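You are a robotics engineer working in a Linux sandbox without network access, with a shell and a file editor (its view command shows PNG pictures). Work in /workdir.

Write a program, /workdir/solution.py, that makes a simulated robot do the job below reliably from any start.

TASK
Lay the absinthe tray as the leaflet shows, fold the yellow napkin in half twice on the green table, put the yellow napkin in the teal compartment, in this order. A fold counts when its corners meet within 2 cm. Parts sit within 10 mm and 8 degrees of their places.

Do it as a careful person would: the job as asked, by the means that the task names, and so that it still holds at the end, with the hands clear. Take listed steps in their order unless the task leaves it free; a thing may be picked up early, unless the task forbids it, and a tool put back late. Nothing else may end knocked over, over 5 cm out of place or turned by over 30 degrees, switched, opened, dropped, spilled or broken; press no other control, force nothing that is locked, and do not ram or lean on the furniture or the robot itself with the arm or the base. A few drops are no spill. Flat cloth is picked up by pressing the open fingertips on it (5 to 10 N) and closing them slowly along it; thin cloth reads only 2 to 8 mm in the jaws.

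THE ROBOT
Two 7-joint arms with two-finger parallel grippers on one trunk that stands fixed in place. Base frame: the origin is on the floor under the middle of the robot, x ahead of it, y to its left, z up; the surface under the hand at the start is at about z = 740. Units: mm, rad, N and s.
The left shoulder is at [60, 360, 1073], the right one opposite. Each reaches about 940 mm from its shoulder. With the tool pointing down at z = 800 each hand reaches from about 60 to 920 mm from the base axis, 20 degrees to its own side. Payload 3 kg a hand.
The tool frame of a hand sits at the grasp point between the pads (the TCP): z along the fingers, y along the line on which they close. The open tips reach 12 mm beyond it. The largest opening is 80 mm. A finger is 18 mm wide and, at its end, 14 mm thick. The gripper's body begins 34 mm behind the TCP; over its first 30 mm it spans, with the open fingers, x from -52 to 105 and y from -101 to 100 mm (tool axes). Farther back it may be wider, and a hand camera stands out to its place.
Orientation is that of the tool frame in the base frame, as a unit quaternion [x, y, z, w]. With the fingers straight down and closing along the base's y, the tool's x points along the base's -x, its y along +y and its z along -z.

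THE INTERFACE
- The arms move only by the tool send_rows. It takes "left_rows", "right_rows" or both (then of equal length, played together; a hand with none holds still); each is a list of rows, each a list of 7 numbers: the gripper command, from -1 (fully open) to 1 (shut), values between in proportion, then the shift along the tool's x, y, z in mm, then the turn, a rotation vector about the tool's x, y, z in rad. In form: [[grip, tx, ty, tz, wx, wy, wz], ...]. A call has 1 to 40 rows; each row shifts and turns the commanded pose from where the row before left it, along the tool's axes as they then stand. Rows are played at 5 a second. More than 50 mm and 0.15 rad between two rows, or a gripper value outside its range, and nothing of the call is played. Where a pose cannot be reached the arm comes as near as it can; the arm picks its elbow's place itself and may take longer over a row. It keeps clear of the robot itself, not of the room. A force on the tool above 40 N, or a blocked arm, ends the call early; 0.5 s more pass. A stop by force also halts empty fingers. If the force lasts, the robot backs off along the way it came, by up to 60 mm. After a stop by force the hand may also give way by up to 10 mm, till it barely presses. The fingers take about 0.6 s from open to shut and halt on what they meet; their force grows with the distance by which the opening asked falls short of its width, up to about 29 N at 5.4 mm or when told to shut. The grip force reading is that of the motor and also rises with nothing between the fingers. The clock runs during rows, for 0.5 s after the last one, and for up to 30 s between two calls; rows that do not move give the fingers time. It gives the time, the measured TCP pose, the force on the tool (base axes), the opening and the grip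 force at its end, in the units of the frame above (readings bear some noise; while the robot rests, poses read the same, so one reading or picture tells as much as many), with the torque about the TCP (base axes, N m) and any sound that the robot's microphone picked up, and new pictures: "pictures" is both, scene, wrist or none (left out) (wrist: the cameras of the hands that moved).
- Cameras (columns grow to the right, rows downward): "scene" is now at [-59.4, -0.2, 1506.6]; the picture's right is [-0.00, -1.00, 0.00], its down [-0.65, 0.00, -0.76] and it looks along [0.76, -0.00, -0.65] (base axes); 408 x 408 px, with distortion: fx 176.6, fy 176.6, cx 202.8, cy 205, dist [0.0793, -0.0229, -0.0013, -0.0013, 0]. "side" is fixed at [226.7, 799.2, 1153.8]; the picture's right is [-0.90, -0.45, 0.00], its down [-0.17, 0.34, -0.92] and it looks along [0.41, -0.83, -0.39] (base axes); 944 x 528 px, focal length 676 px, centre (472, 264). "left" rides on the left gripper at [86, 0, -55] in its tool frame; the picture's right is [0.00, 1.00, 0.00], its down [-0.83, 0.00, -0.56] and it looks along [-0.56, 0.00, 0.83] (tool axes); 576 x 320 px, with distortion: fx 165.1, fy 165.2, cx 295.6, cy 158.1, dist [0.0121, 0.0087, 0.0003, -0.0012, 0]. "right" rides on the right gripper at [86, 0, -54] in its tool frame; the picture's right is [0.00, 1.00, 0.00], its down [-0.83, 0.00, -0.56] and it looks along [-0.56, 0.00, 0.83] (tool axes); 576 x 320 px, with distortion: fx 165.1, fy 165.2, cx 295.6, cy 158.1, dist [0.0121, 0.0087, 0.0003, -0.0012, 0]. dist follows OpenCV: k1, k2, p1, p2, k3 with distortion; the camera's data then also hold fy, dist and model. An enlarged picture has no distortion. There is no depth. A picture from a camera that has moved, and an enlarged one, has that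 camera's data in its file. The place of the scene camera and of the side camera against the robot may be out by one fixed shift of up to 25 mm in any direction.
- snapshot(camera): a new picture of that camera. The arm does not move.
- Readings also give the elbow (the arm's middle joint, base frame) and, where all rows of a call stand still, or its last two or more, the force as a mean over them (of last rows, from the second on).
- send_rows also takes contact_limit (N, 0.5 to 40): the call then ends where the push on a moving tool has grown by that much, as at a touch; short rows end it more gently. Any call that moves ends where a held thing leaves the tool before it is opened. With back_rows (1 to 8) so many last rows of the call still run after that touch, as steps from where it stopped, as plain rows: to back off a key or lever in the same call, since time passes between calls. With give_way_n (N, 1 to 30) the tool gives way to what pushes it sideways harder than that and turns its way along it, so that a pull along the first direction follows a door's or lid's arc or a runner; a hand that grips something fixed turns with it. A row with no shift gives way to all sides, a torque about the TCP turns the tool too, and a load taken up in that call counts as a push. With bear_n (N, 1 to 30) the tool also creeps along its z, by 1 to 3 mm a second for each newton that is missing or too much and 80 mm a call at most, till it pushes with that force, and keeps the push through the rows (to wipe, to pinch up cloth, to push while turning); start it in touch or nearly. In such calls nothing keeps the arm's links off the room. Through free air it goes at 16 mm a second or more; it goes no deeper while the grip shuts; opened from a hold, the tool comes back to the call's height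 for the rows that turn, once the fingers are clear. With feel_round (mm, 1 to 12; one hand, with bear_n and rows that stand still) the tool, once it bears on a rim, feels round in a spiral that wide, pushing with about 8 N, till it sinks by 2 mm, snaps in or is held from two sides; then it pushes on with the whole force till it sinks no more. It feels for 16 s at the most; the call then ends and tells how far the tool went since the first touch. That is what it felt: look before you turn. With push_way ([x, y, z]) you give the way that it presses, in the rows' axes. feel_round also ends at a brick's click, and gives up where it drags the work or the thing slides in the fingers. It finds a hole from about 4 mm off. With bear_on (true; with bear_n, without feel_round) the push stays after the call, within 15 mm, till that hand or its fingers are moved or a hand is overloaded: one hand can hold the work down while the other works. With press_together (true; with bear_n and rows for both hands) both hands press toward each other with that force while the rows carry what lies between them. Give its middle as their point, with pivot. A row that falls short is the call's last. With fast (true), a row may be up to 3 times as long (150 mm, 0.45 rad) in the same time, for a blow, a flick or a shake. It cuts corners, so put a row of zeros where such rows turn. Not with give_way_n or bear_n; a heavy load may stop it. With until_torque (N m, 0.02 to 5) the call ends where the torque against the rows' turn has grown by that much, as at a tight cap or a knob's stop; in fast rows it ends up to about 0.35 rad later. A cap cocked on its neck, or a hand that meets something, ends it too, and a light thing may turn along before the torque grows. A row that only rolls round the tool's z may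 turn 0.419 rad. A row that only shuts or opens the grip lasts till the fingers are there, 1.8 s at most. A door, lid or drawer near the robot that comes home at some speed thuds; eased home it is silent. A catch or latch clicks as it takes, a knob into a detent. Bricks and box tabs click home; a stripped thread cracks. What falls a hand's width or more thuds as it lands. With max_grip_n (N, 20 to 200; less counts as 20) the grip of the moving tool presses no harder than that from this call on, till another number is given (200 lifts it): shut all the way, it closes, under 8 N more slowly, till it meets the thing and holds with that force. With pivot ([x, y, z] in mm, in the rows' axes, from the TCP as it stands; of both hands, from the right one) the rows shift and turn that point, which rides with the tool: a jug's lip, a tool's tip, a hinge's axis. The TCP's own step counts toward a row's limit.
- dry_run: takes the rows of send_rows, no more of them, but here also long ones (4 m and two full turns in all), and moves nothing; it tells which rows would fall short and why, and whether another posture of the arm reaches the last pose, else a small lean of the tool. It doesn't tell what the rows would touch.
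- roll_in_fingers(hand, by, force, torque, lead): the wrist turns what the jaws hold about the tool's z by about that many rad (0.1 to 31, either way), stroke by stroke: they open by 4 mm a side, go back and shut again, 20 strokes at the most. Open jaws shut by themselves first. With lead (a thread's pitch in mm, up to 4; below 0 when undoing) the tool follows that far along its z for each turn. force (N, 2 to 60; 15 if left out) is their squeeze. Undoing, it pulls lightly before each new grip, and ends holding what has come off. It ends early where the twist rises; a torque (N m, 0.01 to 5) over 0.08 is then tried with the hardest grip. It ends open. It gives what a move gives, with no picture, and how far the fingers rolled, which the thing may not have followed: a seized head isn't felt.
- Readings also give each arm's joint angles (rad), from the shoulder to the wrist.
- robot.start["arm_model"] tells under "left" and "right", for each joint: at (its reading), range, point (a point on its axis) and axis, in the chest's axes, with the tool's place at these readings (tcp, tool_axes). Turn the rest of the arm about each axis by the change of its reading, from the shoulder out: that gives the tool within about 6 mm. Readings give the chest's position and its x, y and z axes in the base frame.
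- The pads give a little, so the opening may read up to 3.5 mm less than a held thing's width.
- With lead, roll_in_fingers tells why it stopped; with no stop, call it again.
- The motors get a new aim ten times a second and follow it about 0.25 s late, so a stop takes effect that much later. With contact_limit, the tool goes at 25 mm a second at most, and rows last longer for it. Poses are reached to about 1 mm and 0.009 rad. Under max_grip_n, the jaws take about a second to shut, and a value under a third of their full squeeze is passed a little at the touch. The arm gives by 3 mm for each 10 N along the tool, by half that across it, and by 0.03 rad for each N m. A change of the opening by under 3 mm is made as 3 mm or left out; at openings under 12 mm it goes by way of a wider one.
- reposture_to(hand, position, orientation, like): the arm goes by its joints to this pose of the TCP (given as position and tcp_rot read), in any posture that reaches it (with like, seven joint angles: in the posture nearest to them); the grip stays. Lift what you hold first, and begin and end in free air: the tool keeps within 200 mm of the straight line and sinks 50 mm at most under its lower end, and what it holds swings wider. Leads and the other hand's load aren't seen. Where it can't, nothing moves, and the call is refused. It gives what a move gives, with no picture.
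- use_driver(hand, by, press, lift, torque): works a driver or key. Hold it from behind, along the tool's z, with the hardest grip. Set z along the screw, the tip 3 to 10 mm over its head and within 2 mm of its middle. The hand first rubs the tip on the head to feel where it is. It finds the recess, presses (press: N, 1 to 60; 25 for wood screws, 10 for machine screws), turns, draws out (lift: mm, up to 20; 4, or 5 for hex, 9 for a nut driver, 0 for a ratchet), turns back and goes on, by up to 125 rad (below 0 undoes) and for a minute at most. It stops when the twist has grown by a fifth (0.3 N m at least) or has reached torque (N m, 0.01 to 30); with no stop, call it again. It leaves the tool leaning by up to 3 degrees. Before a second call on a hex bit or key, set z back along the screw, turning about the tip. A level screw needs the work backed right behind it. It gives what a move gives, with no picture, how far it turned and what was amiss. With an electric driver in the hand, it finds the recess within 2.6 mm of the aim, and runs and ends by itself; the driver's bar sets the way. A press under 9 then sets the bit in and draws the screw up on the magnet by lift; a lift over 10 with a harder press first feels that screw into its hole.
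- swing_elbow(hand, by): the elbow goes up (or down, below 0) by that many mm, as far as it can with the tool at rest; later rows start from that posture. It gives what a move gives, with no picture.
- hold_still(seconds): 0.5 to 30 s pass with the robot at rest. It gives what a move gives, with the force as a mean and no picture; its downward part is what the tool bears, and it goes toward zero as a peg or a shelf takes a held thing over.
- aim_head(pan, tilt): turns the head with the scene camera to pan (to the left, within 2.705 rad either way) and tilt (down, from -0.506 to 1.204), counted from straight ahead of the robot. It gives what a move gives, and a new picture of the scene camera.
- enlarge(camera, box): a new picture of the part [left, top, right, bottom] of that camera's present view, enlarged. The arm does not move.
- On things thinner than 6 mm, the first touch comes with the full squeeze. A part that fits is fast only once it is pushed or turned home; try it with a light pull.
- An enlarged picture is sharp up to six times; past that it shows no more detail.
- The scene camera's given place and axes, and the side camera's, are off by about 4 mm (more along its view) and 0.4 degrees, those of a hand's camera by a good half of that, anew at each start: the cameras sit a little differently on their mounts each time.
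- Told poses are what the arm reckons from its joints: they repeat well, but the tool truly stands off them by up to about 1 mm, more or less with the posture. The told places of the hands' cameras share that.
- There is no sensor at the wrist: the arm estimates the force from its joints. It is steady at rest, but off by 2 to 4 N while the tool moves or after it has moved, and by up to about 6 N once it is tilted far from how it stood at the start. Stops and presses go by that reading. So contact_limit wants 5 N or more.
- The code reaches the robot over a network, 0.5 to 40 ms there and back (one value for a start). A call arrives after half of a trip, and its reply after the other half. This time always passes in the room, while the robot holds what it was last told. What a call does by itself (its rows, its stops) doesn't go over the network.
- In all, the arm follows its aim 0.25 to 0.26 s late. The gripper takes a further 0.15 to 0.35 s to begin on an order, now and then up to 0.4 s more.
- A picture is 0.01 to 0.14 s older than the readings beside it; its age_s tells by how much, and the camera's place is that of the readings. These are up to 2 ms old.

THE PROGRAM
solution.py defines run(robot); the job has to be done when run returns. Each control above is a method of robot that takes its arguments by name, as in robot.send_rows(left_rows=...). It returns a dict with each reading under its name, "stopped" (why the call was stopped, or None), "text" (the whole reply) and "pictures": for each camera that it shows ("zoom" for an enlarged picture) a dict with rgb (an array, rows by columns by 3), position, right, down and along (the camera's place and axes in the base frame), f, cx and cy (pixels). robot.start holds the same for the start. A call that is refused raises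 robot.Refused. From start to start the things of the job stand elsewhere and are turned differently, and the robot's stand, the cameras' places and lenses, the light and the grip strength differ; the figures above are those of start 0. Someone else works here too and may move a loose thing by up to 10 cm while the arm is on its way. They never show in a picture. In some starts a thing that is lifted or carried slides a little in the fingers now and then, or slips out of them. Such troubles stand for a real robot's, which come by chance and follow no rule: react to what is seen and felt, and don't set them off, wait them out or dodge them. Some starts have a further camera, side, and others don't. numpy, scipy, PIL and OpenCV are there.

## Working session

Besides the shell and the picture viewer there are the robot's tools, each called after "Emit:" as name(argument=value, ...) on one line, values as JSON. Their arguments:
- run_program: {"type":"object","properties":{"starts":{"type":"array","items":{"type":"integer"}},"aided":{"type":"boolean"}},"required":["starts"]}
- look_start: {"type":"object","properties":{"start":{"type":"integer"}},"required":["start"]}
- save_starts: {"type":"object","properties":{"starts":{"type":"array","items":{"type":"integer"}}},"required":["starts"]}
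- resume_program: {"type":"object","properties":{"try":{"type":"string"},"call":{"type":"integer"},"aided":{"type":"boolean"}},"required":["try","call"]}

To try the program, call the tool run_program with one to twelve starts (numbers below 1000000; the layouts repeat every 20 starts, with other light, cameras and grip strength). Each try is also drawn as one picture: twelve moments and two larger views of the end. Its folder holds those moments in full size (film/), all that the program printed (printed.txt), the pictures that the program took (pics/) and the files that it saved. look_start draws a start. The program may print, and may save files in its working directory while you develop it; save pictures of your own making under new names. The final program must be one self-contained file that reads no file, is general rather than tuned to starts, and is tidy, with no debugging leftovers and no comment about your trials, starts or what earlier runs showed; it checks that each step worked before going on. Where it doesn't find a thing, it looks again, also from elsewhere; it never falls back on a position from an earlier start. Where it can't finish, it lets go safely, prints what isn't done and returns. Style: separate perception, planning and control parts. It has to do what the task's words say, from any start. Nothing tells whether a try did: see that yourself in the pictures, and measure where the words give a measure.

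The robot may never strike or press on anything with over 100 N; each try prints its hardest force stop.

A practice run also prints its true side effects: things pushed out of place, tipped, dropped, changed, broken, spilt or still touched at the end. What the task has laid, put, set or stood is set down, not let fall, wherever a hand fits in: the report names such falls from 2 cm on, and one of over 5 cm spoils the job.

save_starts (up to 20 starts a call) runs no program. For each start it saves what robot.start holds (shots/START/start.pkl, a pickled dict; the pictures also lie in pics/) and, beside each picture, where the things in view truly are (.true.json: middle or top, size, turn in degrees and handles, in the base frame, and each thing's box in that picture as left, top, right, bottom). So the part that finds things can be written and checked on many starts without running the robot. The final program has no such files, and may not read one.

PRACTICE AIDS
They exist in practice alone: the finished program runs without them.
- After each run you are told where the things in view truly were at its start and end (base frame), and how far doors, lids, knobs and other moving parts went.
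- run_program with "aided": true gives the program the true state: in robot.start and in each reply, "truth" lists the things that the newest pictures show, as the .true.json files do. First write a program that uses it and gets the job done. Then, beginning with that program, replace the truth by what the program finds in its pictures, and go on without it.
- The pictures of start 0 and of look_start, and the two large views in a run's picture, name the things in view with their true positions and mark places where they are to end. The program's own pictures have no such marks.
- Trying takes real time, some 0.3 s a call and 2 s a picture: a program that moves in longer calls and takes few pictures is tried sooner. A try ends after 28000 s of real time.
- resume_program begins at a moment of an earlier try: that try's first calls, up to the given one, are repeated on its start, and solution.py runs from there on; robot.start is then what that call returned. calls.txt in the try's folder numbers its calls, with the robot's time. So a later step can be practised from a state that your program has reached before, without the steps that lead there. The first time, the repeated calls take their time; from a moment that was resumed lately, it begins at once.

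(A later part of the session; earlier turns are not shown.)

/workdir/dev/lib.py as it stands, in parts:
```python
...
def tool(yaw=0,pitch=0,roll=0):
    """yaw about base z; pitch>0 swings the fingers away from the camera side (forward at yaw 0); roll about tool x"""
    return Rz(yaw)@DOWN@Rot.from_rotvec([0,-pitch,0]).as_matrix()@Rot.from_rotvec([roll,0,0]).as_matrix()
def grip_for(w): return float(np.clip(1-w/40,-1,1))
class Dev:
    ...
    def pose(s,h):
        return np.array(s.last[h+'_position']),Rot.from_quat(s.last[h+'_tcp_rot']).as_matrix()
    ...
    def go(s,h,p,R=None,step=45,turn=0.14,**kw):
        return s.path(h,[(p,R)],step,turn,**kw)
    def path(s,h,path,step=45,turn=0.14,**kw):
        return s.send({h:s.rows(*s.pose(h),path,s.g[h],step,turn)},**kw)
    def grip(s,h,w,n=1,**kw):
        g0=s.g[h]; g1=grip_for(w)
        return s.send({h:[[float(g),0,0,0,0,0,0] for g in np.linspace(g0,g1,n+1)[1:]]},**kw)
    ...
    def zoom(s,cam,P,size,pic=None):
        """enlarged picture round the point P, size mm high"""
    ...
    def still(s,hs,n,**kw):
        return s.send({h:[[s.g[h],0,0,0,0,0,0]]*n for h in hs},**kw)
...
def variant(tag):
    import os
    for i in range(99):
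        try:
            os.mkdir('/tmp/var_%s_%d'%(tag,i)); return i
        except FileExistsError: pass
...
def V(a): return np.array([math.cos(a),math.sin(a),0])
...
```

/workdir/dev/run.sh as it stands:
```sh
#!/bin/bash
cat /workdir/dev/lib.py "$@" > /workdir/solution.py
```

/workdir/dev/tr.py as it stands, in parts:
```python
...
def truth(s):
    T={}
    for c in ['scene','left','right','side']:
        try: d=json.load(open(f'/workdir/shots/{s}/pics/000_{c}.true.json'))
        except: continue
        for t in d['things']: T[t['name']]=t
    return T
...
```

```bash
cd /workdir; sed -n 420,580p dev/lib.py; cat dev/off.py dev/tr.py dev/mont.py dev/stat.py dev/logs.py; ls runs | tail -3; du -sh runs; df -h /workdir | tail -1
```

```text
    look=lambda: d.zoom(h,p+up*10,110) if pics else 0
    look(); N=int((w-mid)/speed)
    d.send({h:[[float(x),*map(float,R.T@(-g*plough/N)),0,0,0] for x in np.linspace(d.g[h],grip_for(mid),N+1)[1:]]},quiet=True); look()
    d.grip(h,25,5); look()
    shut(d,(h,),speed); look(); nudge(d,{h:up*F/2},rest=0); log(d,'clamp',g,n,P=(P[h],d.last[h+'_opening'])); return g,d.pose(h)[0]
def show():
    for e in LOG:
        if 'C' in e: print(e['tag'],' '.join(','.join('%.0f'%x for x in q) for q in e['C']),'S',e['S'],e.get('P',''))
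def regrip6(d,dist=31,to=8,w=80,F=3,h='right',pitch=0,plough=0,pics=True):
    C=corners(d); t=C.mean(0); m=np.array(d.T('napkin')['centre']); g=t-m; g[2]=0; g=unit(g); n=np.cross(up,g)
    a=math.atan2(-g[1],-g[0]); R=tool(a,pitch)
    s=(C-t)@g; k=(C-t)@n; A=(s+k).max(); B=(s-k).max(); tip=t+g*(A+B)/2+n*(A-B)/2
    d.g[h]=grip_for(w); p=tip-g*dist; p[2]=741
    d.path(h,[(p+up*100,R),(p+up*26,R)],step=25); nudge(d,{h:-up*5}); P=press(d,{h:F},753+8.5*math.sin(abs(pitch)))
    look=lambda: d.zoom(h,p+up*10,110) if pics else 0
    look()
    for k,N in ((52,7),(32,5),(16,4),(to,1)):
        r=d.send({h:[[float(x),0,0,0,0,0,0] for x in np.linspace(d.g[h],grip_for(k),N+1)[1:]]},quiet=True)
        if r['stopped']: d.still((h,),2)
        if plough and k==52: nudge(d,{h:-g*plough},3,rest=0)
        if k!=16: look()
    nudge(d,{h:up*F/2},rest=0); log(d,'clamp',g,n,P=(P[h],d.last[h+'_opening'],d.last[h+'_finger_force'])); return g,d.pose(h)[0]
def air2(d,g,p,h='right',L=170,endz=3,shift=0):
    n=np.cross(up,g); z=p*[1,1,0]+up*755; e=z-g*shift
    d.path(h,[(z+up*30-g*3,None),(z+up*130-g*60,None),(z+up*215-g*120,None)],step=15,quiet=True); d.still((h,),3); log(d,'hang2',g,n)
    d.path(h,[(e+up*(L+10)-g*(L+25),None),(e+up*(L-25)-g*(L-35),None),(e+up*95-g*95,None),(e+up*endz,None)],step=15,quiet=True)
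    log(d,'down',g,n); d.grip(h,70,4); d.zoom(h,e,110); d.go(h,e+up*70); d.zoom(h,e-g*30,150); log(d,'air',g,n)
def frame2(d):
    C=corners(d); X=C.mean(0); X[2]=741; m=np.array(d.T('napkin')['centre']); g=m-X; g[2]=0; g=unit(g)
    return X,g,Rz(math.pi/4)@g,Rz(-math.pi/4)@g
def pinch_at(d,p,close,w,F,zc,anchor=0,h='right',roll=0,pitch=0,cam=None,speed=4):
    """close: unit vector; with anchor the finger on the +close side stays"""
    a=math.atan2(close[1],close[0])-math.pi/2
    if cam is not None:
        if V(a)@cam>0: a+=math.pi
    a=(a+2.0)%(2*math.pi)-2.0
    if a>2.4: a-=math.pi
    R=Rot.from_rotvec(np.cross(close,up)*roll).as_matrix()@tool(a,pitch); d.g[h]=grip_for(w)
    d.path(h,[(p+up*100,R),(p+up*26,R)],step=25); nudge(d,{h:-up*5}); P=press(d,{h:F},zc); d.zoom(h,p,130)
    k=int(w/speed); sh=R.T@close*(w/2/k)*anchor
    for i in range(2):
        g0=d.g[h]
        r=d.send({h:[[float(x),*map(float,sh),0,0,0] for x in np.linspace(d.g[h],1,k+1)[1:]]+[[1,0,0,0,0,0,0]]*3},quiet=True)
        if not r['stopped']: break
        k=3; sh=sh*0
    d.zoom(h,p,130); nudge(d,{h:up*F/2},rest=0); return P[h],d.last[h+'_opening']
def air3(d,u,L,h='right',endz=3,drag=25):
    n=np.cross(up,u); z=d.pose(h)[0]*[1,1,0]+up*755; e=z
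    d.path(h,[(z+up*30-u*3,None),(z+up*(L*.75)-u*L*.35,None),(z+up*(L+40)-u*L*.7,None)],step=15,quiet=True); d.still((h,),3); log(d,'hang2',u,n)
    d.path(h,[(e+up*(L+10)-u*(L+drag),None),(e+up*(L*.85)-u*(L*.8),None),(e+up*L*.55-u*L*.55,None),(e+up*endz,None)],step=15,quiet=True)
    log(d,'down',u,n); d.grip(h,50,3); d.go(h,e+up*70); home(d); log(d,'air',u,n); d.zoom('scene',np.array(d.T('napkin')['centre']),230)
def air4(d,u,L,h='right',F=8,drag=25,w=80,shift=0,zc=754,tag=''):
    n=np.cross(up,u); z=d.pose(h)[0]*[1,1,0]+up*755; e=z+u*shift
    d.path(h,[(z+up*30-u*3,None),(z+up*(L*.75)-u*L*.35,None),(z+up*(L+40)-u*L*.7,None)],step=15,quiet=True); d.still((h,),3); log(d,'hang'+tag,u,n)
    d.path(h,[(e+up*(L+10)-u*(L+drag),None),(e+up*(L*.85)-u*(L*.8),None),(e+up*L*.55-u*L*.55,None),(e+up*12,None)],step=15,quiet=True)
    nudge(d,{h:-up*5}); P=press(d,{h:F},zc); d.zoom(h,e,130)
    for i in range(2):
        r=d.grip(h,w,int(w/5) if i==0 else 2,quiet=True)
        if not r['stopped']: break
    d.still((h,),2); d.zoom(h,e,130)
    d.go(h,e+up*70); d.zoom(h,e-u*20,150); log(d,'air'+tag,u,n,P=P[h])
def closed_tip(d,h='right'):
    C=corners(d); t=C.mean(0); m=np.array(d.T('napkin')['centre']); g=m-t; g[2]=0; g=unit(g); R=tool(math.atan2(g[1],g[0]))
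    d.g[h]=-1; k=t+g*205; k[2]=741
    d.go(h,k+up*130-g*40,R); O=outline(d.zoom(h,k-g*70,330),746)-t; n=np.cross(up,g); s=O@g; q=O@n
    mid=[(q[abs(s-a)<3].max()+q[abs(s-a)<3].min())/2 for a in (130,145,160)]; wid=[np.ptp(q[abs(s-a)<3]) for a in (130,145,160)]
    tip=t+g*(145+np.mean(wid)/2)+n*np.mean(mid); tip[2]=741; g=tip-t; g[2]=0
    LOG.append(dict(tag='tip',P=(np.round(mid).tolist(),np.round(wid).tolist(),round(s.max()))))
    return tip,unit(g)
def air5(d,u,L,h='right',drag=20,shift=0,tag='',lift=200,pitch=0):
    n=np.cross(up,u); p,R=d.pose(h); z=p*[1,1,0]+up*755; e=z+u*shift
    Q=Rot.from_rotvec(n*pitch).as_matrix()@R
    d.path(h,[(z+up*25-u*2,Q),(z+up*(L*.75)-u*L*.3,None),(z+up*lift-u*L*.5,None)],step=15,quiet=True); d.still((h,),3); log(d,'hang'+tag,u,n)
    LOG[-1]['P']=np.round((np.array(d.T('napkin')['own_corners']).mean(0)-d.pose(h)[0])@np.array([u,n,up]).T).tolist()
    d.zoom('scene',d.pose(h)[0]-up*60,300)
    d.path(h,[(e+up*(L+10)-u*(L*.5+drag),None),(e+up*(L*.75)-u*(L*.35),None),(e+up*25-u*4,None),(e+up*3,R)],step=15,quiet=True)
    d.grip(h,60,3); d.go(h,e+up*70); home(d); log(d,'air'+tag,u,n); d.zoom('scene',np.array(d.T('napkin')['centre']),230)
LAYS=dict(A=[(-115,160),(-50,135),(10,92),(95,8)],
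 B=[(-115,140),(-70,118),(-60,110),(-10,110),(95,8)],
 C=[(-115,140),(-85,118),(-60,100),(0,100),(95,8)],
 D=[(-115,140),(-105,118),(-10,50),(50,8),(95,8)],
 E=[(-115,160),(-5,125),(10,105),(95,8)],
 F=[(-115,140),(-45,118),(-35,110),(15,108),(95,8)])
def lay5(d,ho,hc,c,l,names,free=True):
    H=('left','right'); m=sum(d.pose(h)[0] for h in H)/2; m[2]=755.5; u=c; a=115
    for k,nm in enumerate(names):
        pair_move(d,H,[(m+up*175-u*a/2,0),(m+up*175-u*a,0)] if k==0 else [(m+up*100,0),(m+up*175-u*60,0),(m+up*175-u*a,0)],step=15 if k==0 else 25); d.still(H,2)
        if k==0:
            g0=np.linalg.norm(d.pose(ho)[0]-d.pose(hc)[0])
            nudge(d,{ho:-l*12,hc:l*12},12,rest=0,contact_limit=5); d.still(H,3)
            log(d,'hang',c,l,P=(round(np.linalg.norm(d.pose(ho)[0]-d.pose(hc)[0])-g0,1),))
            LOG[-1]['P']+=(round(d.pose(ho)[0][2]-np.array(d.T('napkin')['own_corners'])[:,2].mean()),)
        pair_move(d,H,[(m+up*z+u*x,0) for x,z in LAYS[nm]],step=15,quiet=True)
        log(d,'lay'+nm,c,l)
    m=sum(d.pose(h)[0] for h in H)/2
    d.grips(H,30,2); pair_move(d,H,[(m+up*60,0)],quiet=True); home(d); log(d,'free',c,l); d.zoom('scene',m-c*75-up*12,230)
def side_tip(d,sgn,h='right'):
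    """sgn -1: crease-2 end (P), +1: crease-1 ends (Q)"""
    X,g,c,l=frame2(d); m=X+g*100; u=np.cross(up,g)*-sgn
    d.g[h]=-1; d.go(h,m+up*170+[40,0,0],tool(0)); O=outline(d.zoom(h,m,330),745)-m; n=np.cross(up,u); s=O@u; q=O@n; top=s.max()
    A=[top-a for a in (30,42,54)]
    mid=[(q[abs(s-a)<3].max()+q[abs(s-a)<3].min())/2 for a in A]; wid=[np.ptp(q[abs(s-a)<3]) for a in A]
    tip=m+u*(A[1]+np.mean(wid)/2)+n*np.mean(mid); tip[2]=741
    LOG.append(dict(tag='tip',P=(np.round(mid).tolist(),np.round(wid).tolist(),round(top))))
    return tip,u
def air6(d,u,L,h='right',drag=30,shift=0,tag=''):
    n=np.cross(up,u); z=d.pose(h)[0]*[1,1,0]+up*755; e=z+u*shift
    d.path(h,[(z+up*30-u*3,None),(z+up*(L*.75)-u*L*.35,None),(z+up*(L+40)-u*L*.6,None)],step=15,quiet=True); d.still((h,),3); log(d,'hang'+tag,u,n)
    d.zoom('scene',d.pose(h)[0]-up*70,300)
    d.path(h,[(e+up*(L+10)-u*(L*.6+drag),None),(e+up*(L*.8)-u*(L*.55+drag),None),(e+up*L*.25-u*(L*.05+drag),None),(e+up*10-u*drag*.5,None),(e+up*3,None)],step=15,quiet=True)
    log(d,'down'+tag,u,n); d.grip(h,60,3); d.go(h,e+up*70); home(d); log(d,'air'+tag,u,n); d.zoom('scene',np.array(d.T('napkin')['centre']),230)
def lay6(d,ho,hc,c,l,ys,hang=True):
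    H=('left','right'); m=sum(d.pose(h)[0] for h in H)/2; m[2]=755.5
    def mv(*pts,step=15): pair_move(d,H,[(m+c*x+l*y+up*z,0) for x,y,z in pts],step=step,quiet=True)
    for k,y0 in enumerate(ys):
        if k==0:
            mv((-57,0,175),(-115,0,180)); d.still(H,2)
            nudge(d,{ho:-l*12,hc:l*12},12,rest=0,contact_limit=5); mv((-115,y0*.5,180))
        else: mv((0,0,100),(-60,y0*.5,185),(-115,y0*.5,185),step=25)
        d.still(H,2)
        if hang: log(d,'hang%d'%k,c,l)
        mv((-115,y0*.5,140),(-105,y0*.5,130),(-10,0,55),(50,-y0*.3,8),(95,-y0*.5,8)); log(d,'lay%d_%d'%(k,y0),c,l)
    m=sum(d.pose(h)[0] for h in H)/2
    d.grips(H,30,2); pair_move(d,H,[(m+up*60,0)],quiet=True); home(d); log(d,'free',c,l); d.zoom('scene',m-c*75-up*12,230)
    return c,l
def relog(c,l,u,tags):
    """turn logged offsets from the (u,n) frame to the (c,l) frame"""
    n=np.cross(up,u)
    for e in LOG:
        if e['tag'] in tags and not e.get('t'): e['t']=1; e['C']=[[round(float((u*q[0]+n*q[1])@a),1) for a in (c,l)]+[q[2]] for q in e['C']]
    json.dump(LOG,open('log.json','w'))
def lay7(d,ho,hc,c,l,K,head,y0=45):
    """lay fold 2 with the closed corner at K, pointing along head"""
    H=('left','right'); m=sum(d.pose(h)[0] for h in H)/2; m[2]=755.5
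    pair_move(d,H,[(m-c*20+up*175,0)],step=15); d.still(H,2); nudge(d,{ho:-l*12,hc:l*12},12,rest=0,contact_limit=5)
    c2=V(head+math.pi/4); l2=V(head-math.pi/4); turn=head+math.pi/4-math.atan2(c[1],c[0])
    e=np.r_[K[:2],755.5]-l2*80; m2=e-c2*95+l2*y0*.5
    pt=lambda x,y,z: m2+c2*x+l2*y+up*z
    a=pt(-115,y0*.5,185); b=m-c*20+up*185
    pair_move(d,H,[(b+(a-b)*t,turn*t) for t in (.25,.5,.75,1)],step=20,turn=0.07); d.still(H,3); log(d,'hang0',c2,l2)
    pair_move(d,H,[(pt(*q),0) for q in ((-115,y0*.5,140),(-105,y0*.5,130),(-10,0,55),(50,-y0*.3,8),(95,-y0*.5,8))],step=15,quiet=True)
    m=sum(d.pose(h)[0] for h in H)/2
    d.grips(H,30,2); pair_move(d,H,[(m+up*60,0)],quiet=True); home(d); log(d,'free',c2,l2); d.zoom('scene',m-c2*75-up*12,230)
    return c2,l2
def drag2(d,g,wall,u,end,lift,L=120,h='right'):
    """wall: point on the entry wall's outer face; u: direction of crossing; end: last place of the TCP"""
    from scipy.interpolate import CubicSpline
    p,R0=d.pose(h); z=754
    P=np.array([p[:2],(wall-u*20)[:2],(wall+u*70)[:2],end[:2]]); s=np.r_[0,np.cumsum(np.linalg.norm(np.diff(P,axis=0),axis=1))]
    Q=CubicSpline(s,P,bc_type='natural')(np.linspace(0,s[-1],int(s[-1]/10)))
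    tail=p[:2]-g[:2]*L; a0=a=math.atan2(g[1],g[0]); path=[]
    for i,q in enumerate(Q[1:]):
        w=unit(q-tail); tail=q-w*L; a+=(math.atan2(w[1],w[0])-a+math.pi)%(2*math.pi)-math.pi
        t=(q-wall[:2])@u[:2]; left=np.linalg.norm(q-Q[-1])
        zz=z+min(6+8*i,np.interp(t,[-90,-45,30,90],[6,35,max(35,lift),lift]),np.interp(left,[0,70],[14,max(lift,30)]))
        path.append((np.r_[q,zz],Rz(a-a0)@R0,t))
    for k,(lo,hi) in enumerate([(-999,0),(0,110),(110,999)]):
        d.path(h,[q[:2] for q in path if lo<=q[2]<hi],step=30,quiet=True); log(d,'drag%d'%k,V(a+math.pi/4),V(a-math.pi/4)); d.zoom('scene',d.pose(h)[0]-V(a)*60,300)
    e=d.pose(h)[0]; d.grip(h,40,2); d.go(h,e+up*70); home(d); log(d,'in',V(a+math.pi/4),V(a-math.pi/4)); d.zoom('scene',e-V(a)*70,260)
import numpy as np, json, cv2, glob
def load(f):
    f=sorted(glob.glob(f if f.startswith('/') else '/workdir/runs/'+f))[-1]
    d=json.load(open(f[:-4]+'.json')); d={k:(np.array(v) if isinstance(v,list) else v) for k,v in d.items()}
    d['rgb']=cv2.imread(f)[:,:,::-1].copy(); return d
def proj(c,P):
    q=(np.asarray(P,float)-c['position'])@np.array([c['right'],c['down'],c['along']]).T
    x,y=q[...,0]/q[...,2],q[...,1]/q[...,2]
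    if 'dist' in c:
        k1,k2,p1,p2,k3=c['dist']; r=x*x+y*y; s=1+k1*r+k2*r*r
        x,y=x*s+2*p1*x*y+p2*(r+2*x*x),y*s+p1*(r+2*y*y)+2*p2*x*y
    return np.stack([c['cx']+c['f']*x,c['cy']+c.get('fy',c['f'])*y],-1)
def plane(c,o,ex,ey,w,h,res,grid=10):
    u,v=np.meshgrid((np.arange(int(w/res))+.5)*res-w/2,(np.arange(int(h/res))+.5)*res-h/2)
    P=np.asarray(o,float)+u[...,None]*np.asarray(ex,float)+v[...,None]*np.asarray(ey,float)
    m=(proj(c,P)-.5).astype('f4'); im=cv2.remap(c['rgb'],m[...,0],m[...,1],cv2.INTER_CUBIC)
    if grid:
        ov=im.copy()
        for a in np.arange(-(w//2//grid)*grid,w/2,grid):
            x=int((a+w/2)/res); cv2.line(ov,(x,0),(x,im.shape[0]),(0,255,255) if a else (255,0,0),1); cv2.putText(im,str(int(a)),(x+1,10),0,.35,(255,255,0))
        for a in np.arange(-(h//2//grid)*grid,h/2,grid):
            y=int((a+h/2)/res); cv2.line(ov,(0,y),(im.shape[1],y),(0,255,255) if a else (255,0,0),1); cv2.putText(im,str(int(a)),(0,y-1),0,.35,(255,255,0))
        im=cv2.addWeighted(im,.75,ov,.25,0)
    return im
def save(im,f='/tmp/m.png'): cv2.imwrite(f,im[:,:,::-1])
def stack(ims,ax=1):
    n=max(i.shape[1-ax] for i in ims)
    return np.concatenate([np.pad(i,((0,n-i.shape[0]),(0,0),(0,0)) if ax==1 else ((0,0),(0,n-i.shape[1]),(0,0))) for i in ims],ax)
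import json,glob,pickle
def truth(s):
    T={}
    for c in ['scene','left','right','side']:
        try: d=json.load(open(f'/workdir/shots/{s}/pics/000_{c}.true.json'))
        except: continue
        for t in d['things']: T[t['name']]=t
    return T
if __name__=='__main__':
  for s in range(20):
    T=truth(s)
    d=pickle.load(open(f'/workdir/shots/{s}/start.pkl','rb'))
    print('==',s,list(d['pictures']),d['left_position'],d['right_position'],d['chest position'],d['head pan, tilt'])
    for n,t in T.items():
        print('   ',n,t.get('centre',t.get('top')),t.get('size'),t.get('yaw'),t.get('foot_top_z',''),t.get('corners',''))
#!/usr/bin/env python3
"""mont.py runglob cols width names...  -> /tmp/m.png"""
import sys,glob,os
from PIL import Image,ImageDraw
run=sys.argv[1]; cols=int(sys.argv[2]); w=int(sys.argv[3])
out=os.environ.get('OUT','/tmp/m.png')
if os.path.exists(out): os.remove(out)
rows=[]
for d in sorted(sum([glob.glob(f'/workdir/runs/{r}*') for r in run.split(',')],[])):
    fs=[]
    for n in sys.argv[4:] or ['*_zoom']:
        fs+=sorted(glob.glob(f'{d}/pics/{n}*.png')) or sorted(glob.glob(f'{d}/{n}*.png')) or sorted(glob.glob(f'{d}/{n}*.jpg'))
    sl=os.environ.get('SL')
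    if sl: fs=[fs[int(i)] for i in sl.split(',') if -len(fs)<=int(i)<len(fs)]
    if os.environ.get('PACK') and rows: fs=rows.pop()+fs
    rows+=[fs[i:i+cols] for i in range(0,len(fs),cols)]
h=int(w*float(os.environ.get('ASP',0.56)))
W=Image.new('RGB',(w*cols,h*len(rows)))
for y,r in enumerate(rows):
    for x,f in enumerate(r):
        i=Image.open(f).convert('RGB'); k=min(w/i.width,h/i.height); i=i.resize((int(i.width*k),int(i.height*k)),Image.LANCZOS)
        ImageDraw.Draw(i).text((3,3),f.split('runs/')[1].split('/')[0][4:]+' '+os.path.basename(f)[:-4],fill=(255,255,255))
        W.paste(i,(x*w,y*h))
W.save(out); print(W.size)
#!/usr/bin/env python3
import sys,glob,json,numpy as np
from collections import defaultdict
G=defaultdict(list)
for r in sys.argv[1].split(','):
  for f in sorted(glob.glob('/workdir/runs/%s*/log.json'%r)):
    for e in json.load(open(f)):
        if 'C' in e and e['S']: G[e['tag']].append((np.array(e['C'])[:,:2],e['S']))
for k in sorted(G):
    ok=[c for c,s in G[k] if s<45 or k=='f1']
    if not ok: continue
    print('%-7s'%k,' '.join('%d,%d'%tuple(np.round(q)) for q in np.median(ok,0)),'sd %.1f'%np.std(ok,0).mean(),'S',sorted(round(s) for c,s in G[k]))
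#!/usr/bin/env python3
import sys,glob,json
skip=sys.argv[2].split(',') if len(sys.argv)>2 else []
for f in sorted(glob.glob('/workdir/runs/%s*/log.json'%sys.argv[1])):
    L=json.load(open(f)); print(f.split('/')[-2],[e['P'] for e in L if 'P' in e])
    for e in L:
        if e['tag'] in skip or 'C' not in e: continue
        z=e['tag'].startswith('hang')
        print('  %-7s'%e['tag'],' '.join('%d,%d'%(round(q[0]),round(q[1]))+(',%d'%q[2] if z else '') for q in e['C']),'S%d'%e['S'] if e['S'] else (e['o'],[v[1] for v in e.get('press',{}).values()]))
050_start44
050_start64
050_start84
1.4G	runs
/dev/vda        252G  2.9G   79G   4% /
```

View /workdir/start0/pics/000_scene.png

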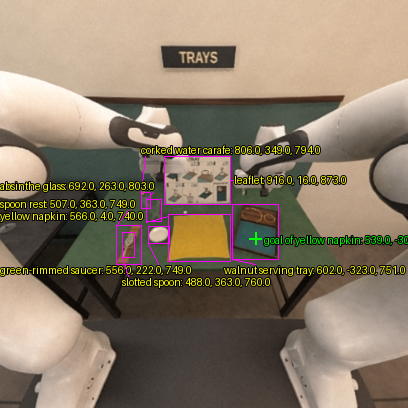

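View /workdir/start0/pics/000_side.png

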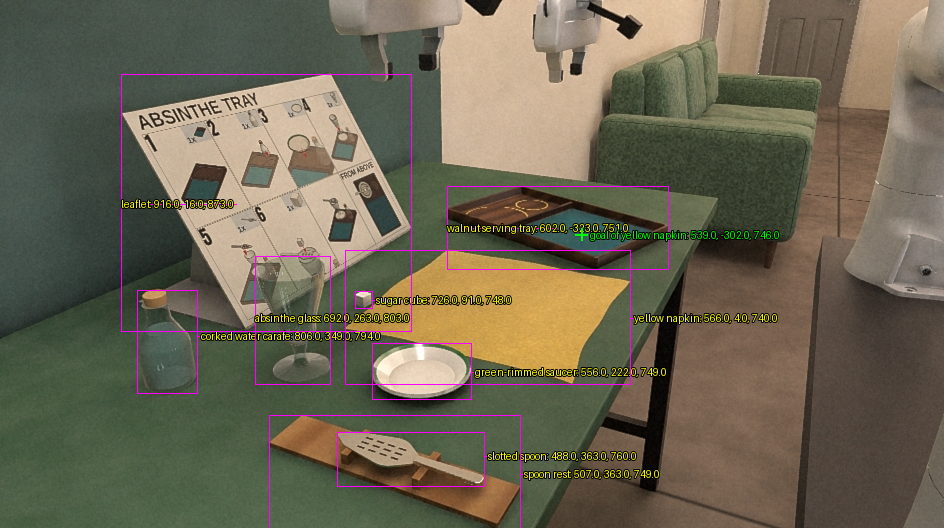

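```bash
cd /workdir; python3 - <<'E'
import sys; sys.path.insert(0,'dev')
from tr import truth
for s in range(20):
    T=truth(s)
    def g(k):
        t=[v for n,v in T.items() if n.endswith(k)]
        if not t: return '-'
        t=t[0]; c=t.get('centre',t.get('top'))
        return '%d,%d'%(c[0],c[1])+(',%d'%t['yaw'] if k in('spoon','cube','tray','leaflet') else '')
    print(s,' '.join(k+':'+g(k) for k in ['carafe','saucer','glass','spoon','cube','tray','napkin','leaflet']))
E
ls runs/003_start0/pics | head -50; cat shots/0/pics/000_side.true.json | head -c 3000
```

```text
0 carafe:806,349 saucer:556,222 glass:692,263 spoon:488,363,-179 cube:726,91,171 tray:602,-323,-109 napkin:566,4 leaflet:916,16,-89
1 carafe:699,450 saucer:469,252 glass:608,263 spoon:464,412,166 cube:714,240,143 tray:505,-369,-168 napkin:516,4 leaflet:811,-128,-93
2 carafe:813,105 saucer:558,295 glass:852,414 spoon:596,458,175 cube:695,297,4 tray:623,-251,97 napkin:616,54 leaflet:-
3 carafe:754,332 saucer:451,242 glass:671,218 spoon:580,422,-176 cube:426,374,-91 tray:638,-368,100 napkin:566,4 leaflet:897,8,-84
4 carafe:804,340 saucer:481,226 glass:694,286 spoon:551,387,178 cube:593,309,170 tray:656,-367,-104 napkin:616,4 leaflet:883,65,-88
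5 carafe:696,284 saucer:504,263 glass:517,469 spoon:601,375,180 cube:718,183,168 tray:605,-377,-17 napkin:650,3 leaflet:-
6 carafe:834,354 saucer:537,326 glass:679,325 spoon:670,492,158 cube:779,288,-101 tray:735,-216,93 napkin:688,95 leaflet:-
7 carafe:751,308 saucer:449,334 glass:599,298 spoon:633,493,153 cube:726,194,96 tray:583,-261,-38 napkin:566,104 leaflet:954,15,-91
8 carafe:768,220 saucer:542,170 glass:613,420 spoon:651,325,180 cube:566,251,2 tray:672,-430,-85 napkin:650,-15 leaflet:-
9 carafe:709,185 saucer:546,192 glass:867,294 spoon:633,335,-171 cube:735,13,-12 tray:630,-337,90 napkin:566,-46 leaflet:957,-159,-89
10 carafe:564,114 saucer:383,170 glass:759,249 spoon:479,314,-152 cube:498,101,-33 tray:535,-536,-81 napkin:476,-106 leaflet:771,-124,-88
11 carafe:876,352 saucer:600,179 glass:862,211 spoon:656,335,-159 cube:871,-65,-76 tray:773,-477,-77 napkin:666,-46 leaflet:-
12 carafe:352,402 saucer:345,202 glass:468,235 spoon:536,337,177 cube:481,42,-70 tray:486,-429,130 napkin:466,-46 leaflet:779,69,-85
13 carafe:788,158 saucer:435,242 glass:577,214 spoon:567,368,180 cube:719,437,-84 tray:673,-414,65 napkin:543,-3 leaflet:-
14 carafe:777,154 saucer:512,159 glass:660,154 spoon:608,261,-177 cube:758,344,115 tray:670,-493,170 napkin:604,-77 leaflet:-
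15 carafe:783,160 saucer:554,225 glass:689,156 spoon:689,345,-165 cube:807,54,-4 tray:714,-431,-134 napkin:666,-46 leaflet:965,36,-93
16 carafe:667,34 saucer:380,251 glass:553,250 spoon:449,366,177 cube:411,94,61 tray:512,-321,-108 napkin:466,4 leaflet:853,12,-89
17 carafe:815,295 saucer:527,340 glass:705,350 spoon:706,505,152 cube:613,305,-152 tray:659,-206,76 napkin:616,104 leaflet:-
18 carafe:656,218 saucer:439,247 glass:709,380 spoon:436,395,161 cube:531,63,179 tray:584,-408,-163 napkin:516,4 leaflet:884,79,-87
19 carafe:810,212 saucer:526,243 glass:634,485 spoon:543,376,177 cube:776,412,60 tray:637,-381,-22 napkin:616,4 leaflet:983,-56,-81
000_left.json
000_left.png
000_right.json
000_right.png
000_scene.json
000_scene.png
000_side.json
000_side.png
001_zoom.json
001_zoom.png
002_zoom.json
002_zoom.png
003_zoom.json
003_zoom.png
004_zoom.json
004_zoom.png
005_zoom.json
005_zoom.png
007_left.json
007_left.png
008_zoom.json
008_zoom.png
009_zoom.json
009_zoom.png
012_zoom.json
012_zoom.png
014_left.json
014_left.png
015_zoom.json
015_zoom.png
016_left.json
016_left.png
017_zoom.json
017_zoom.png
018_left.json
018_left.png
020_zoom.json
020_zoom.png
021_left.json
021_left.png
022_zoom.json
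022_zoom.png
024_right.json
024_right.png
026_zoom.json
026_zoom.png
027_zoom.json
027_zoom.png
{"time_s": 0.0, "things": [{"name": "walnut serving tray", "centre": [602.0, -323.0, 751.0], "size": [215.0, 345.0, 22.0], "yaw": -109.0, "tilt": 0, "foot_top_z": [740.0, 762.0], "box": [447, 186, 668, 269]}, {"name": "corked water carafe", "centre": [806.0, 349.0, 794.0], "size": [54.0, 54.0, 108.0], "yaw": 2.0, "tilt": 0, "foot_top_z": [740.0, 848.0], "box": [137, 290, 197, 393]}, {"name": "green-rimmed saucer", "centre": [556.0, 222.0, 749.0], "size": [110.0, 107.0, 18.0], "yaw": -172.0, "tilt": 0, "foot_top_z": [740.0, 757.0], "box": [372, 343, 471, 399]}, {"name": "absinthe glass", "centre": [692.0, 263.0, 803.0], "size": [74.0, 74.0, 127.0], "yaw": -173.0, "tilt": 0, "foot_top_z": [740.0, 867.0], "box": [255, 256, 330, 384]}, {"name": "slotted spoon", "centre": [488.0, 363.0, 760.0], "size": [152.0, 39.0, 4.0], "yaw": -179.0, "tilt": 0, "foot_top_z": [758.0, 762.0], "box": [337, 432, 484, 486]}, {"name": "sugar cube", "centre": [726.0, 91.0, 748.0], "size": [16.0, 16.0, 16.0], "yaw": 171.0, "tilt": 0, "foot_top_z": [740.0, 756.0], "box": [355, 291, 372, 308]}, {"name": "yellow napkin", "centre": [566.0, 4.0, 740.0], "corners": [[720.0, -141.0, 741.0], [706.0, 162.0, 741.0], [403.0, 154.0, 741.0], [416.0, -148.0, 741.0]], "top_z": 742.0, "own_corners": [[403.0, 154.0, 741.0], [416.0, -148.0, 741.0], [720.0, -141.0, 741.0], [706.0, 162.0, 741.0]], "lies_open": 1.0, "box": [345, 250, 630, 384]}, {"name": "green table", "top": [720.0, 0.0, 740.0], "size": [1280.0, 700.0], "yaw": -90.0}, {"name": "teal compartment", "top": [539.0, -302.0, 746.0], "size": [200.0, 198.0], "yaw": -109.0}, {"name": "spoon rest", "centre": [507.0, 363.0, 749.0], "size": [50.0, 240.0, 18.0], "yaw":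 -89.0, "tilt": 0, "foot_top_z": [740.0, 758.0], "box": [269, 415, 520, 528]}, {"name": "leaflet", "centre": [916.0, 16.0, 873.0], "size": [420.0, 193.0, 265.0], "yaw": -89.0, "tilt": 0, "foot_top_z": [740.0, 1005.0], "box": [121, 74, 411, 331]}]}
```

```bash
cd /workdir; python3 dev/mont.py 003_start0 3 620 '*_zoom'
```

```text
(1860, 1735)
```

View /tmp/m.png

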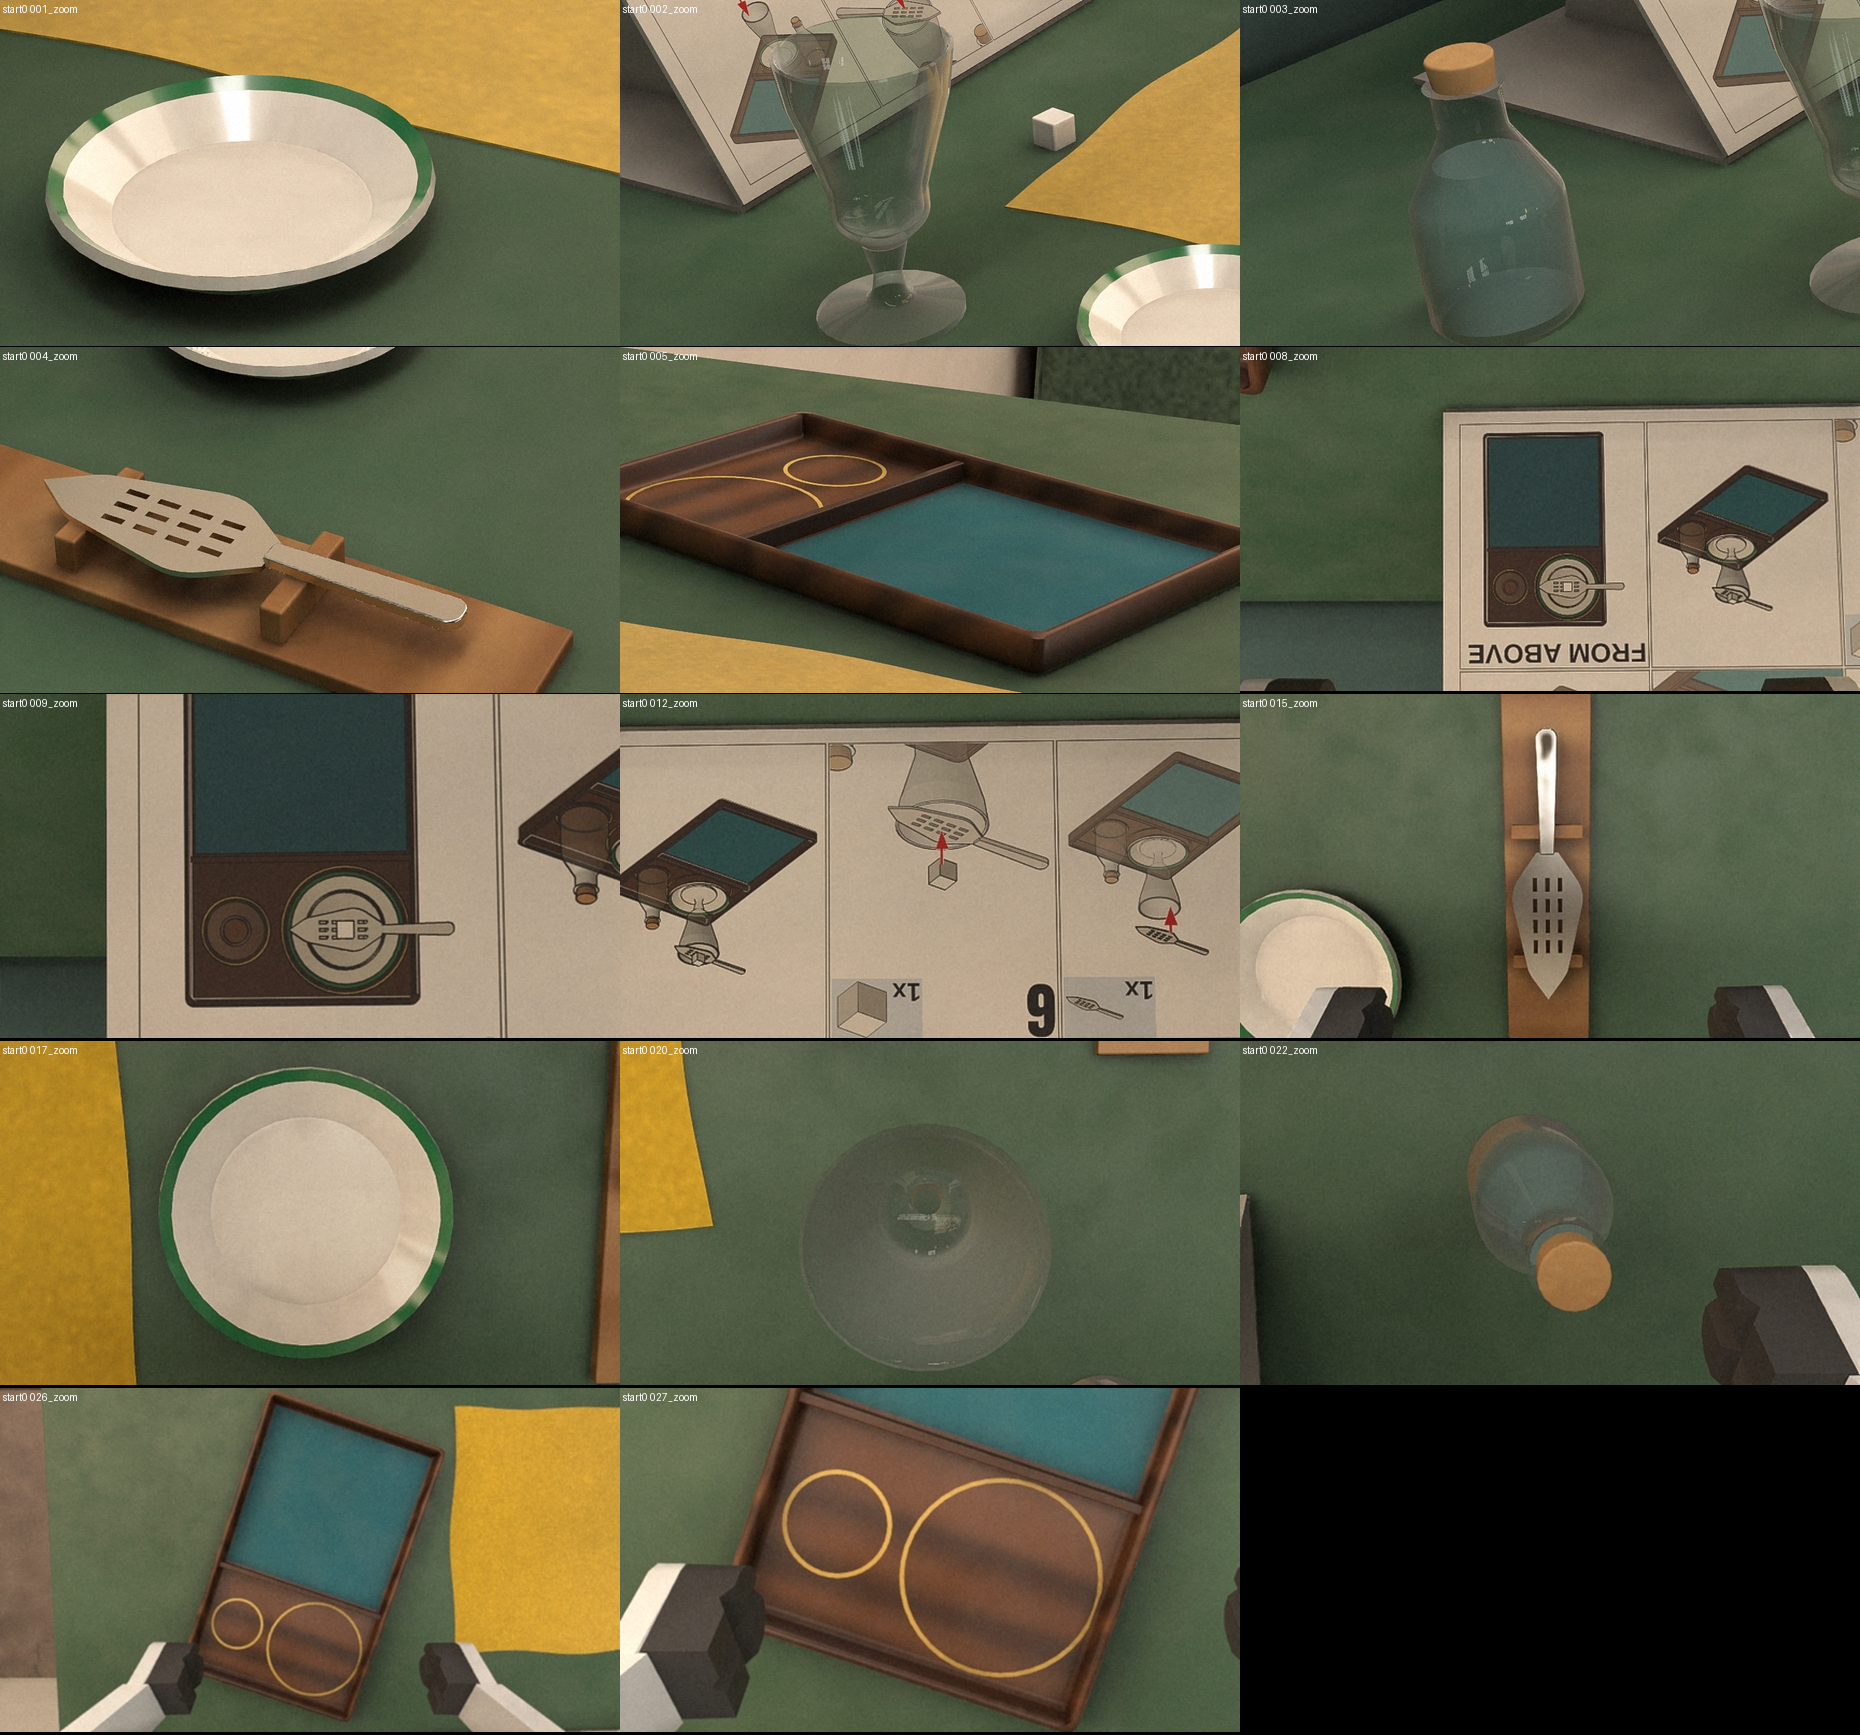

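```bash
cd /workdir; cat > dev/p1.py <<'E'
def st(d,k,tag,h='left',cam='side',size=200):
    t=d.T(k); d.zoom(cam if cam in d.pics else 'scene',t['centre'],size); t=d.T(k)
    s='%s %s c%s y%s t%s z%s | tcp %s o%.1f F%s'%(k,tag,t['centre'],t['yaw'],t.get('tilt'),t.get('foot_top_z'),np.round(d.pose(h)[0]).tolist(),d.last[h+'_opening'],np.round(d.last[h+'_contact_force']).tolist())
    open('log.txt','a').write(s+'\n'); return t
def run(robot):
    d=Dev(robot); d.zoom('scene',[650,150,740],700); v=variant('p1'); h='left'
    open('log.txt','a').write('variant %d\n'%v)
    roll=math.radians([0,12,22][v%3]); deep=[8,13][v//3%2]
    c=np.array(d.T('saucer')['centre']); out=V(math.pi)
    R=Rot.from_rotvec(np.cross(up,out)*roll).as_matrix()@tool(-math.pi/2)
    tip=c*[1,1,0]+out*(53-deep*.6)+up*(758-deep); p=tip-R[:,2]*12
    d.g[h]=grip_for(30); d.path(h,[(p+up*200,R),(p+up*30,R)]); d.go(h,p,step=10,contact_limit=8); st(d,'saucer','at')
    d.grip(h,12,5); st(d,'saucer','half')
    d.grip(h,0,4); d.still((h,),2); st(d,'saucer','shut')
    d.go(h,p+up*25,step=5); st(d,'saucer','25')
    d.go(h,p+up*70,step=10); st(d,'saucer','70')
    d.go(h,p,step=5,contact_limit=5); st(d,'saucer','down')
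    d.grip(h,30,8); st(d,'saucer','open')
    d.go(h,p+up*220); st(d,'saucer','free')
    c=np.array(d.T('glass')['centre'])*[1,1,0]
    if v%2==0: p=c+up*[858,850,862][v//2%3]; w=80; R=tool(0)
    else:
        out=V(math.pi/2); roll=math.radians([0,6,12][v//2%3]); R=Rot.from_rotvec(np.cross(up,out)*roll).as_matrix()@tool(0); p=c+out*35+up*859; w=36
    d.g[h]=grip_for(w); d.path(h,[(p+up*120,R),(p+up*30,R)]); d.go(h,p,step=10,contact_limit=6); st(d,'glass','at')
    d.grip(h,0,6); d.still((h,),2); st(d,'glass','shut')
    d.go(h,p+up*40,step=10); st(d,'glass','40')
    q=np.array([520,0,p[2]]); d.go(h,q+up*40,step=25); st(d,'glass','moved')
    d.go(h,q-up*3,step=5,contact_limit=5); st(d,'glass','down')
    d.grip(h,w,5); d.go(h,q+up*120,step=20); st(d,'glass','free')
    t=d.T('spoon'); a=math.radians(t['yaw'])+math.pi; u=V(a); p=np.array(t['centre'])-u*40; p[2]=765; R=tool(a-2*math.pi*round(a/2/math.pi))
    d.g[h]=grip_for(30); d.path(h,[(p+up*220,R),(p+up*30,R)]); d.go(h,p,step=10,contact_limit=6); st(d,'spoon','at')
    d.grip(h,0,4); d.still((h,),2); st(d,'spoon','shut')
    d.go(h,p+up*40,step=10); st(d,'spoon','40')
    q=[np.array([400,60,745.]),np.array([480,110,745.]),np.array([640,250,745.])][v%3]
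    d.go(h,q+up*60,tool(0),step=25); d.go(h,q+up*15); d.go(h,q,step=5,contact_limit=5); st(d,'spoon','down')
    q=d.pose(h)[0]; d.grip(h,30,3); d.go(h,q+up*40,step=20); st(d,'spoon','free')
    t=d.T('spoon'); p=np.array(t['centre'])-V(0)*40; p[2]=754 if v%3==1 else 753
    d.go(h,p+up*10); d.go(h,p,step=3); d.still((h,),2); st(d,'spoon','at'); d.grip(h,0,4); d.still((h,),2); d.go(h,p+up*40,step=10); st(d,'spoon','40')
    d.go(h,p,step=5,contact_limit=5);d.grip(h,30,3); d.go(h,p+up*140,step=20); st(d,'spoon','free')
E
dev/run.sh dev/p1.py
```

```text
(no output)
```

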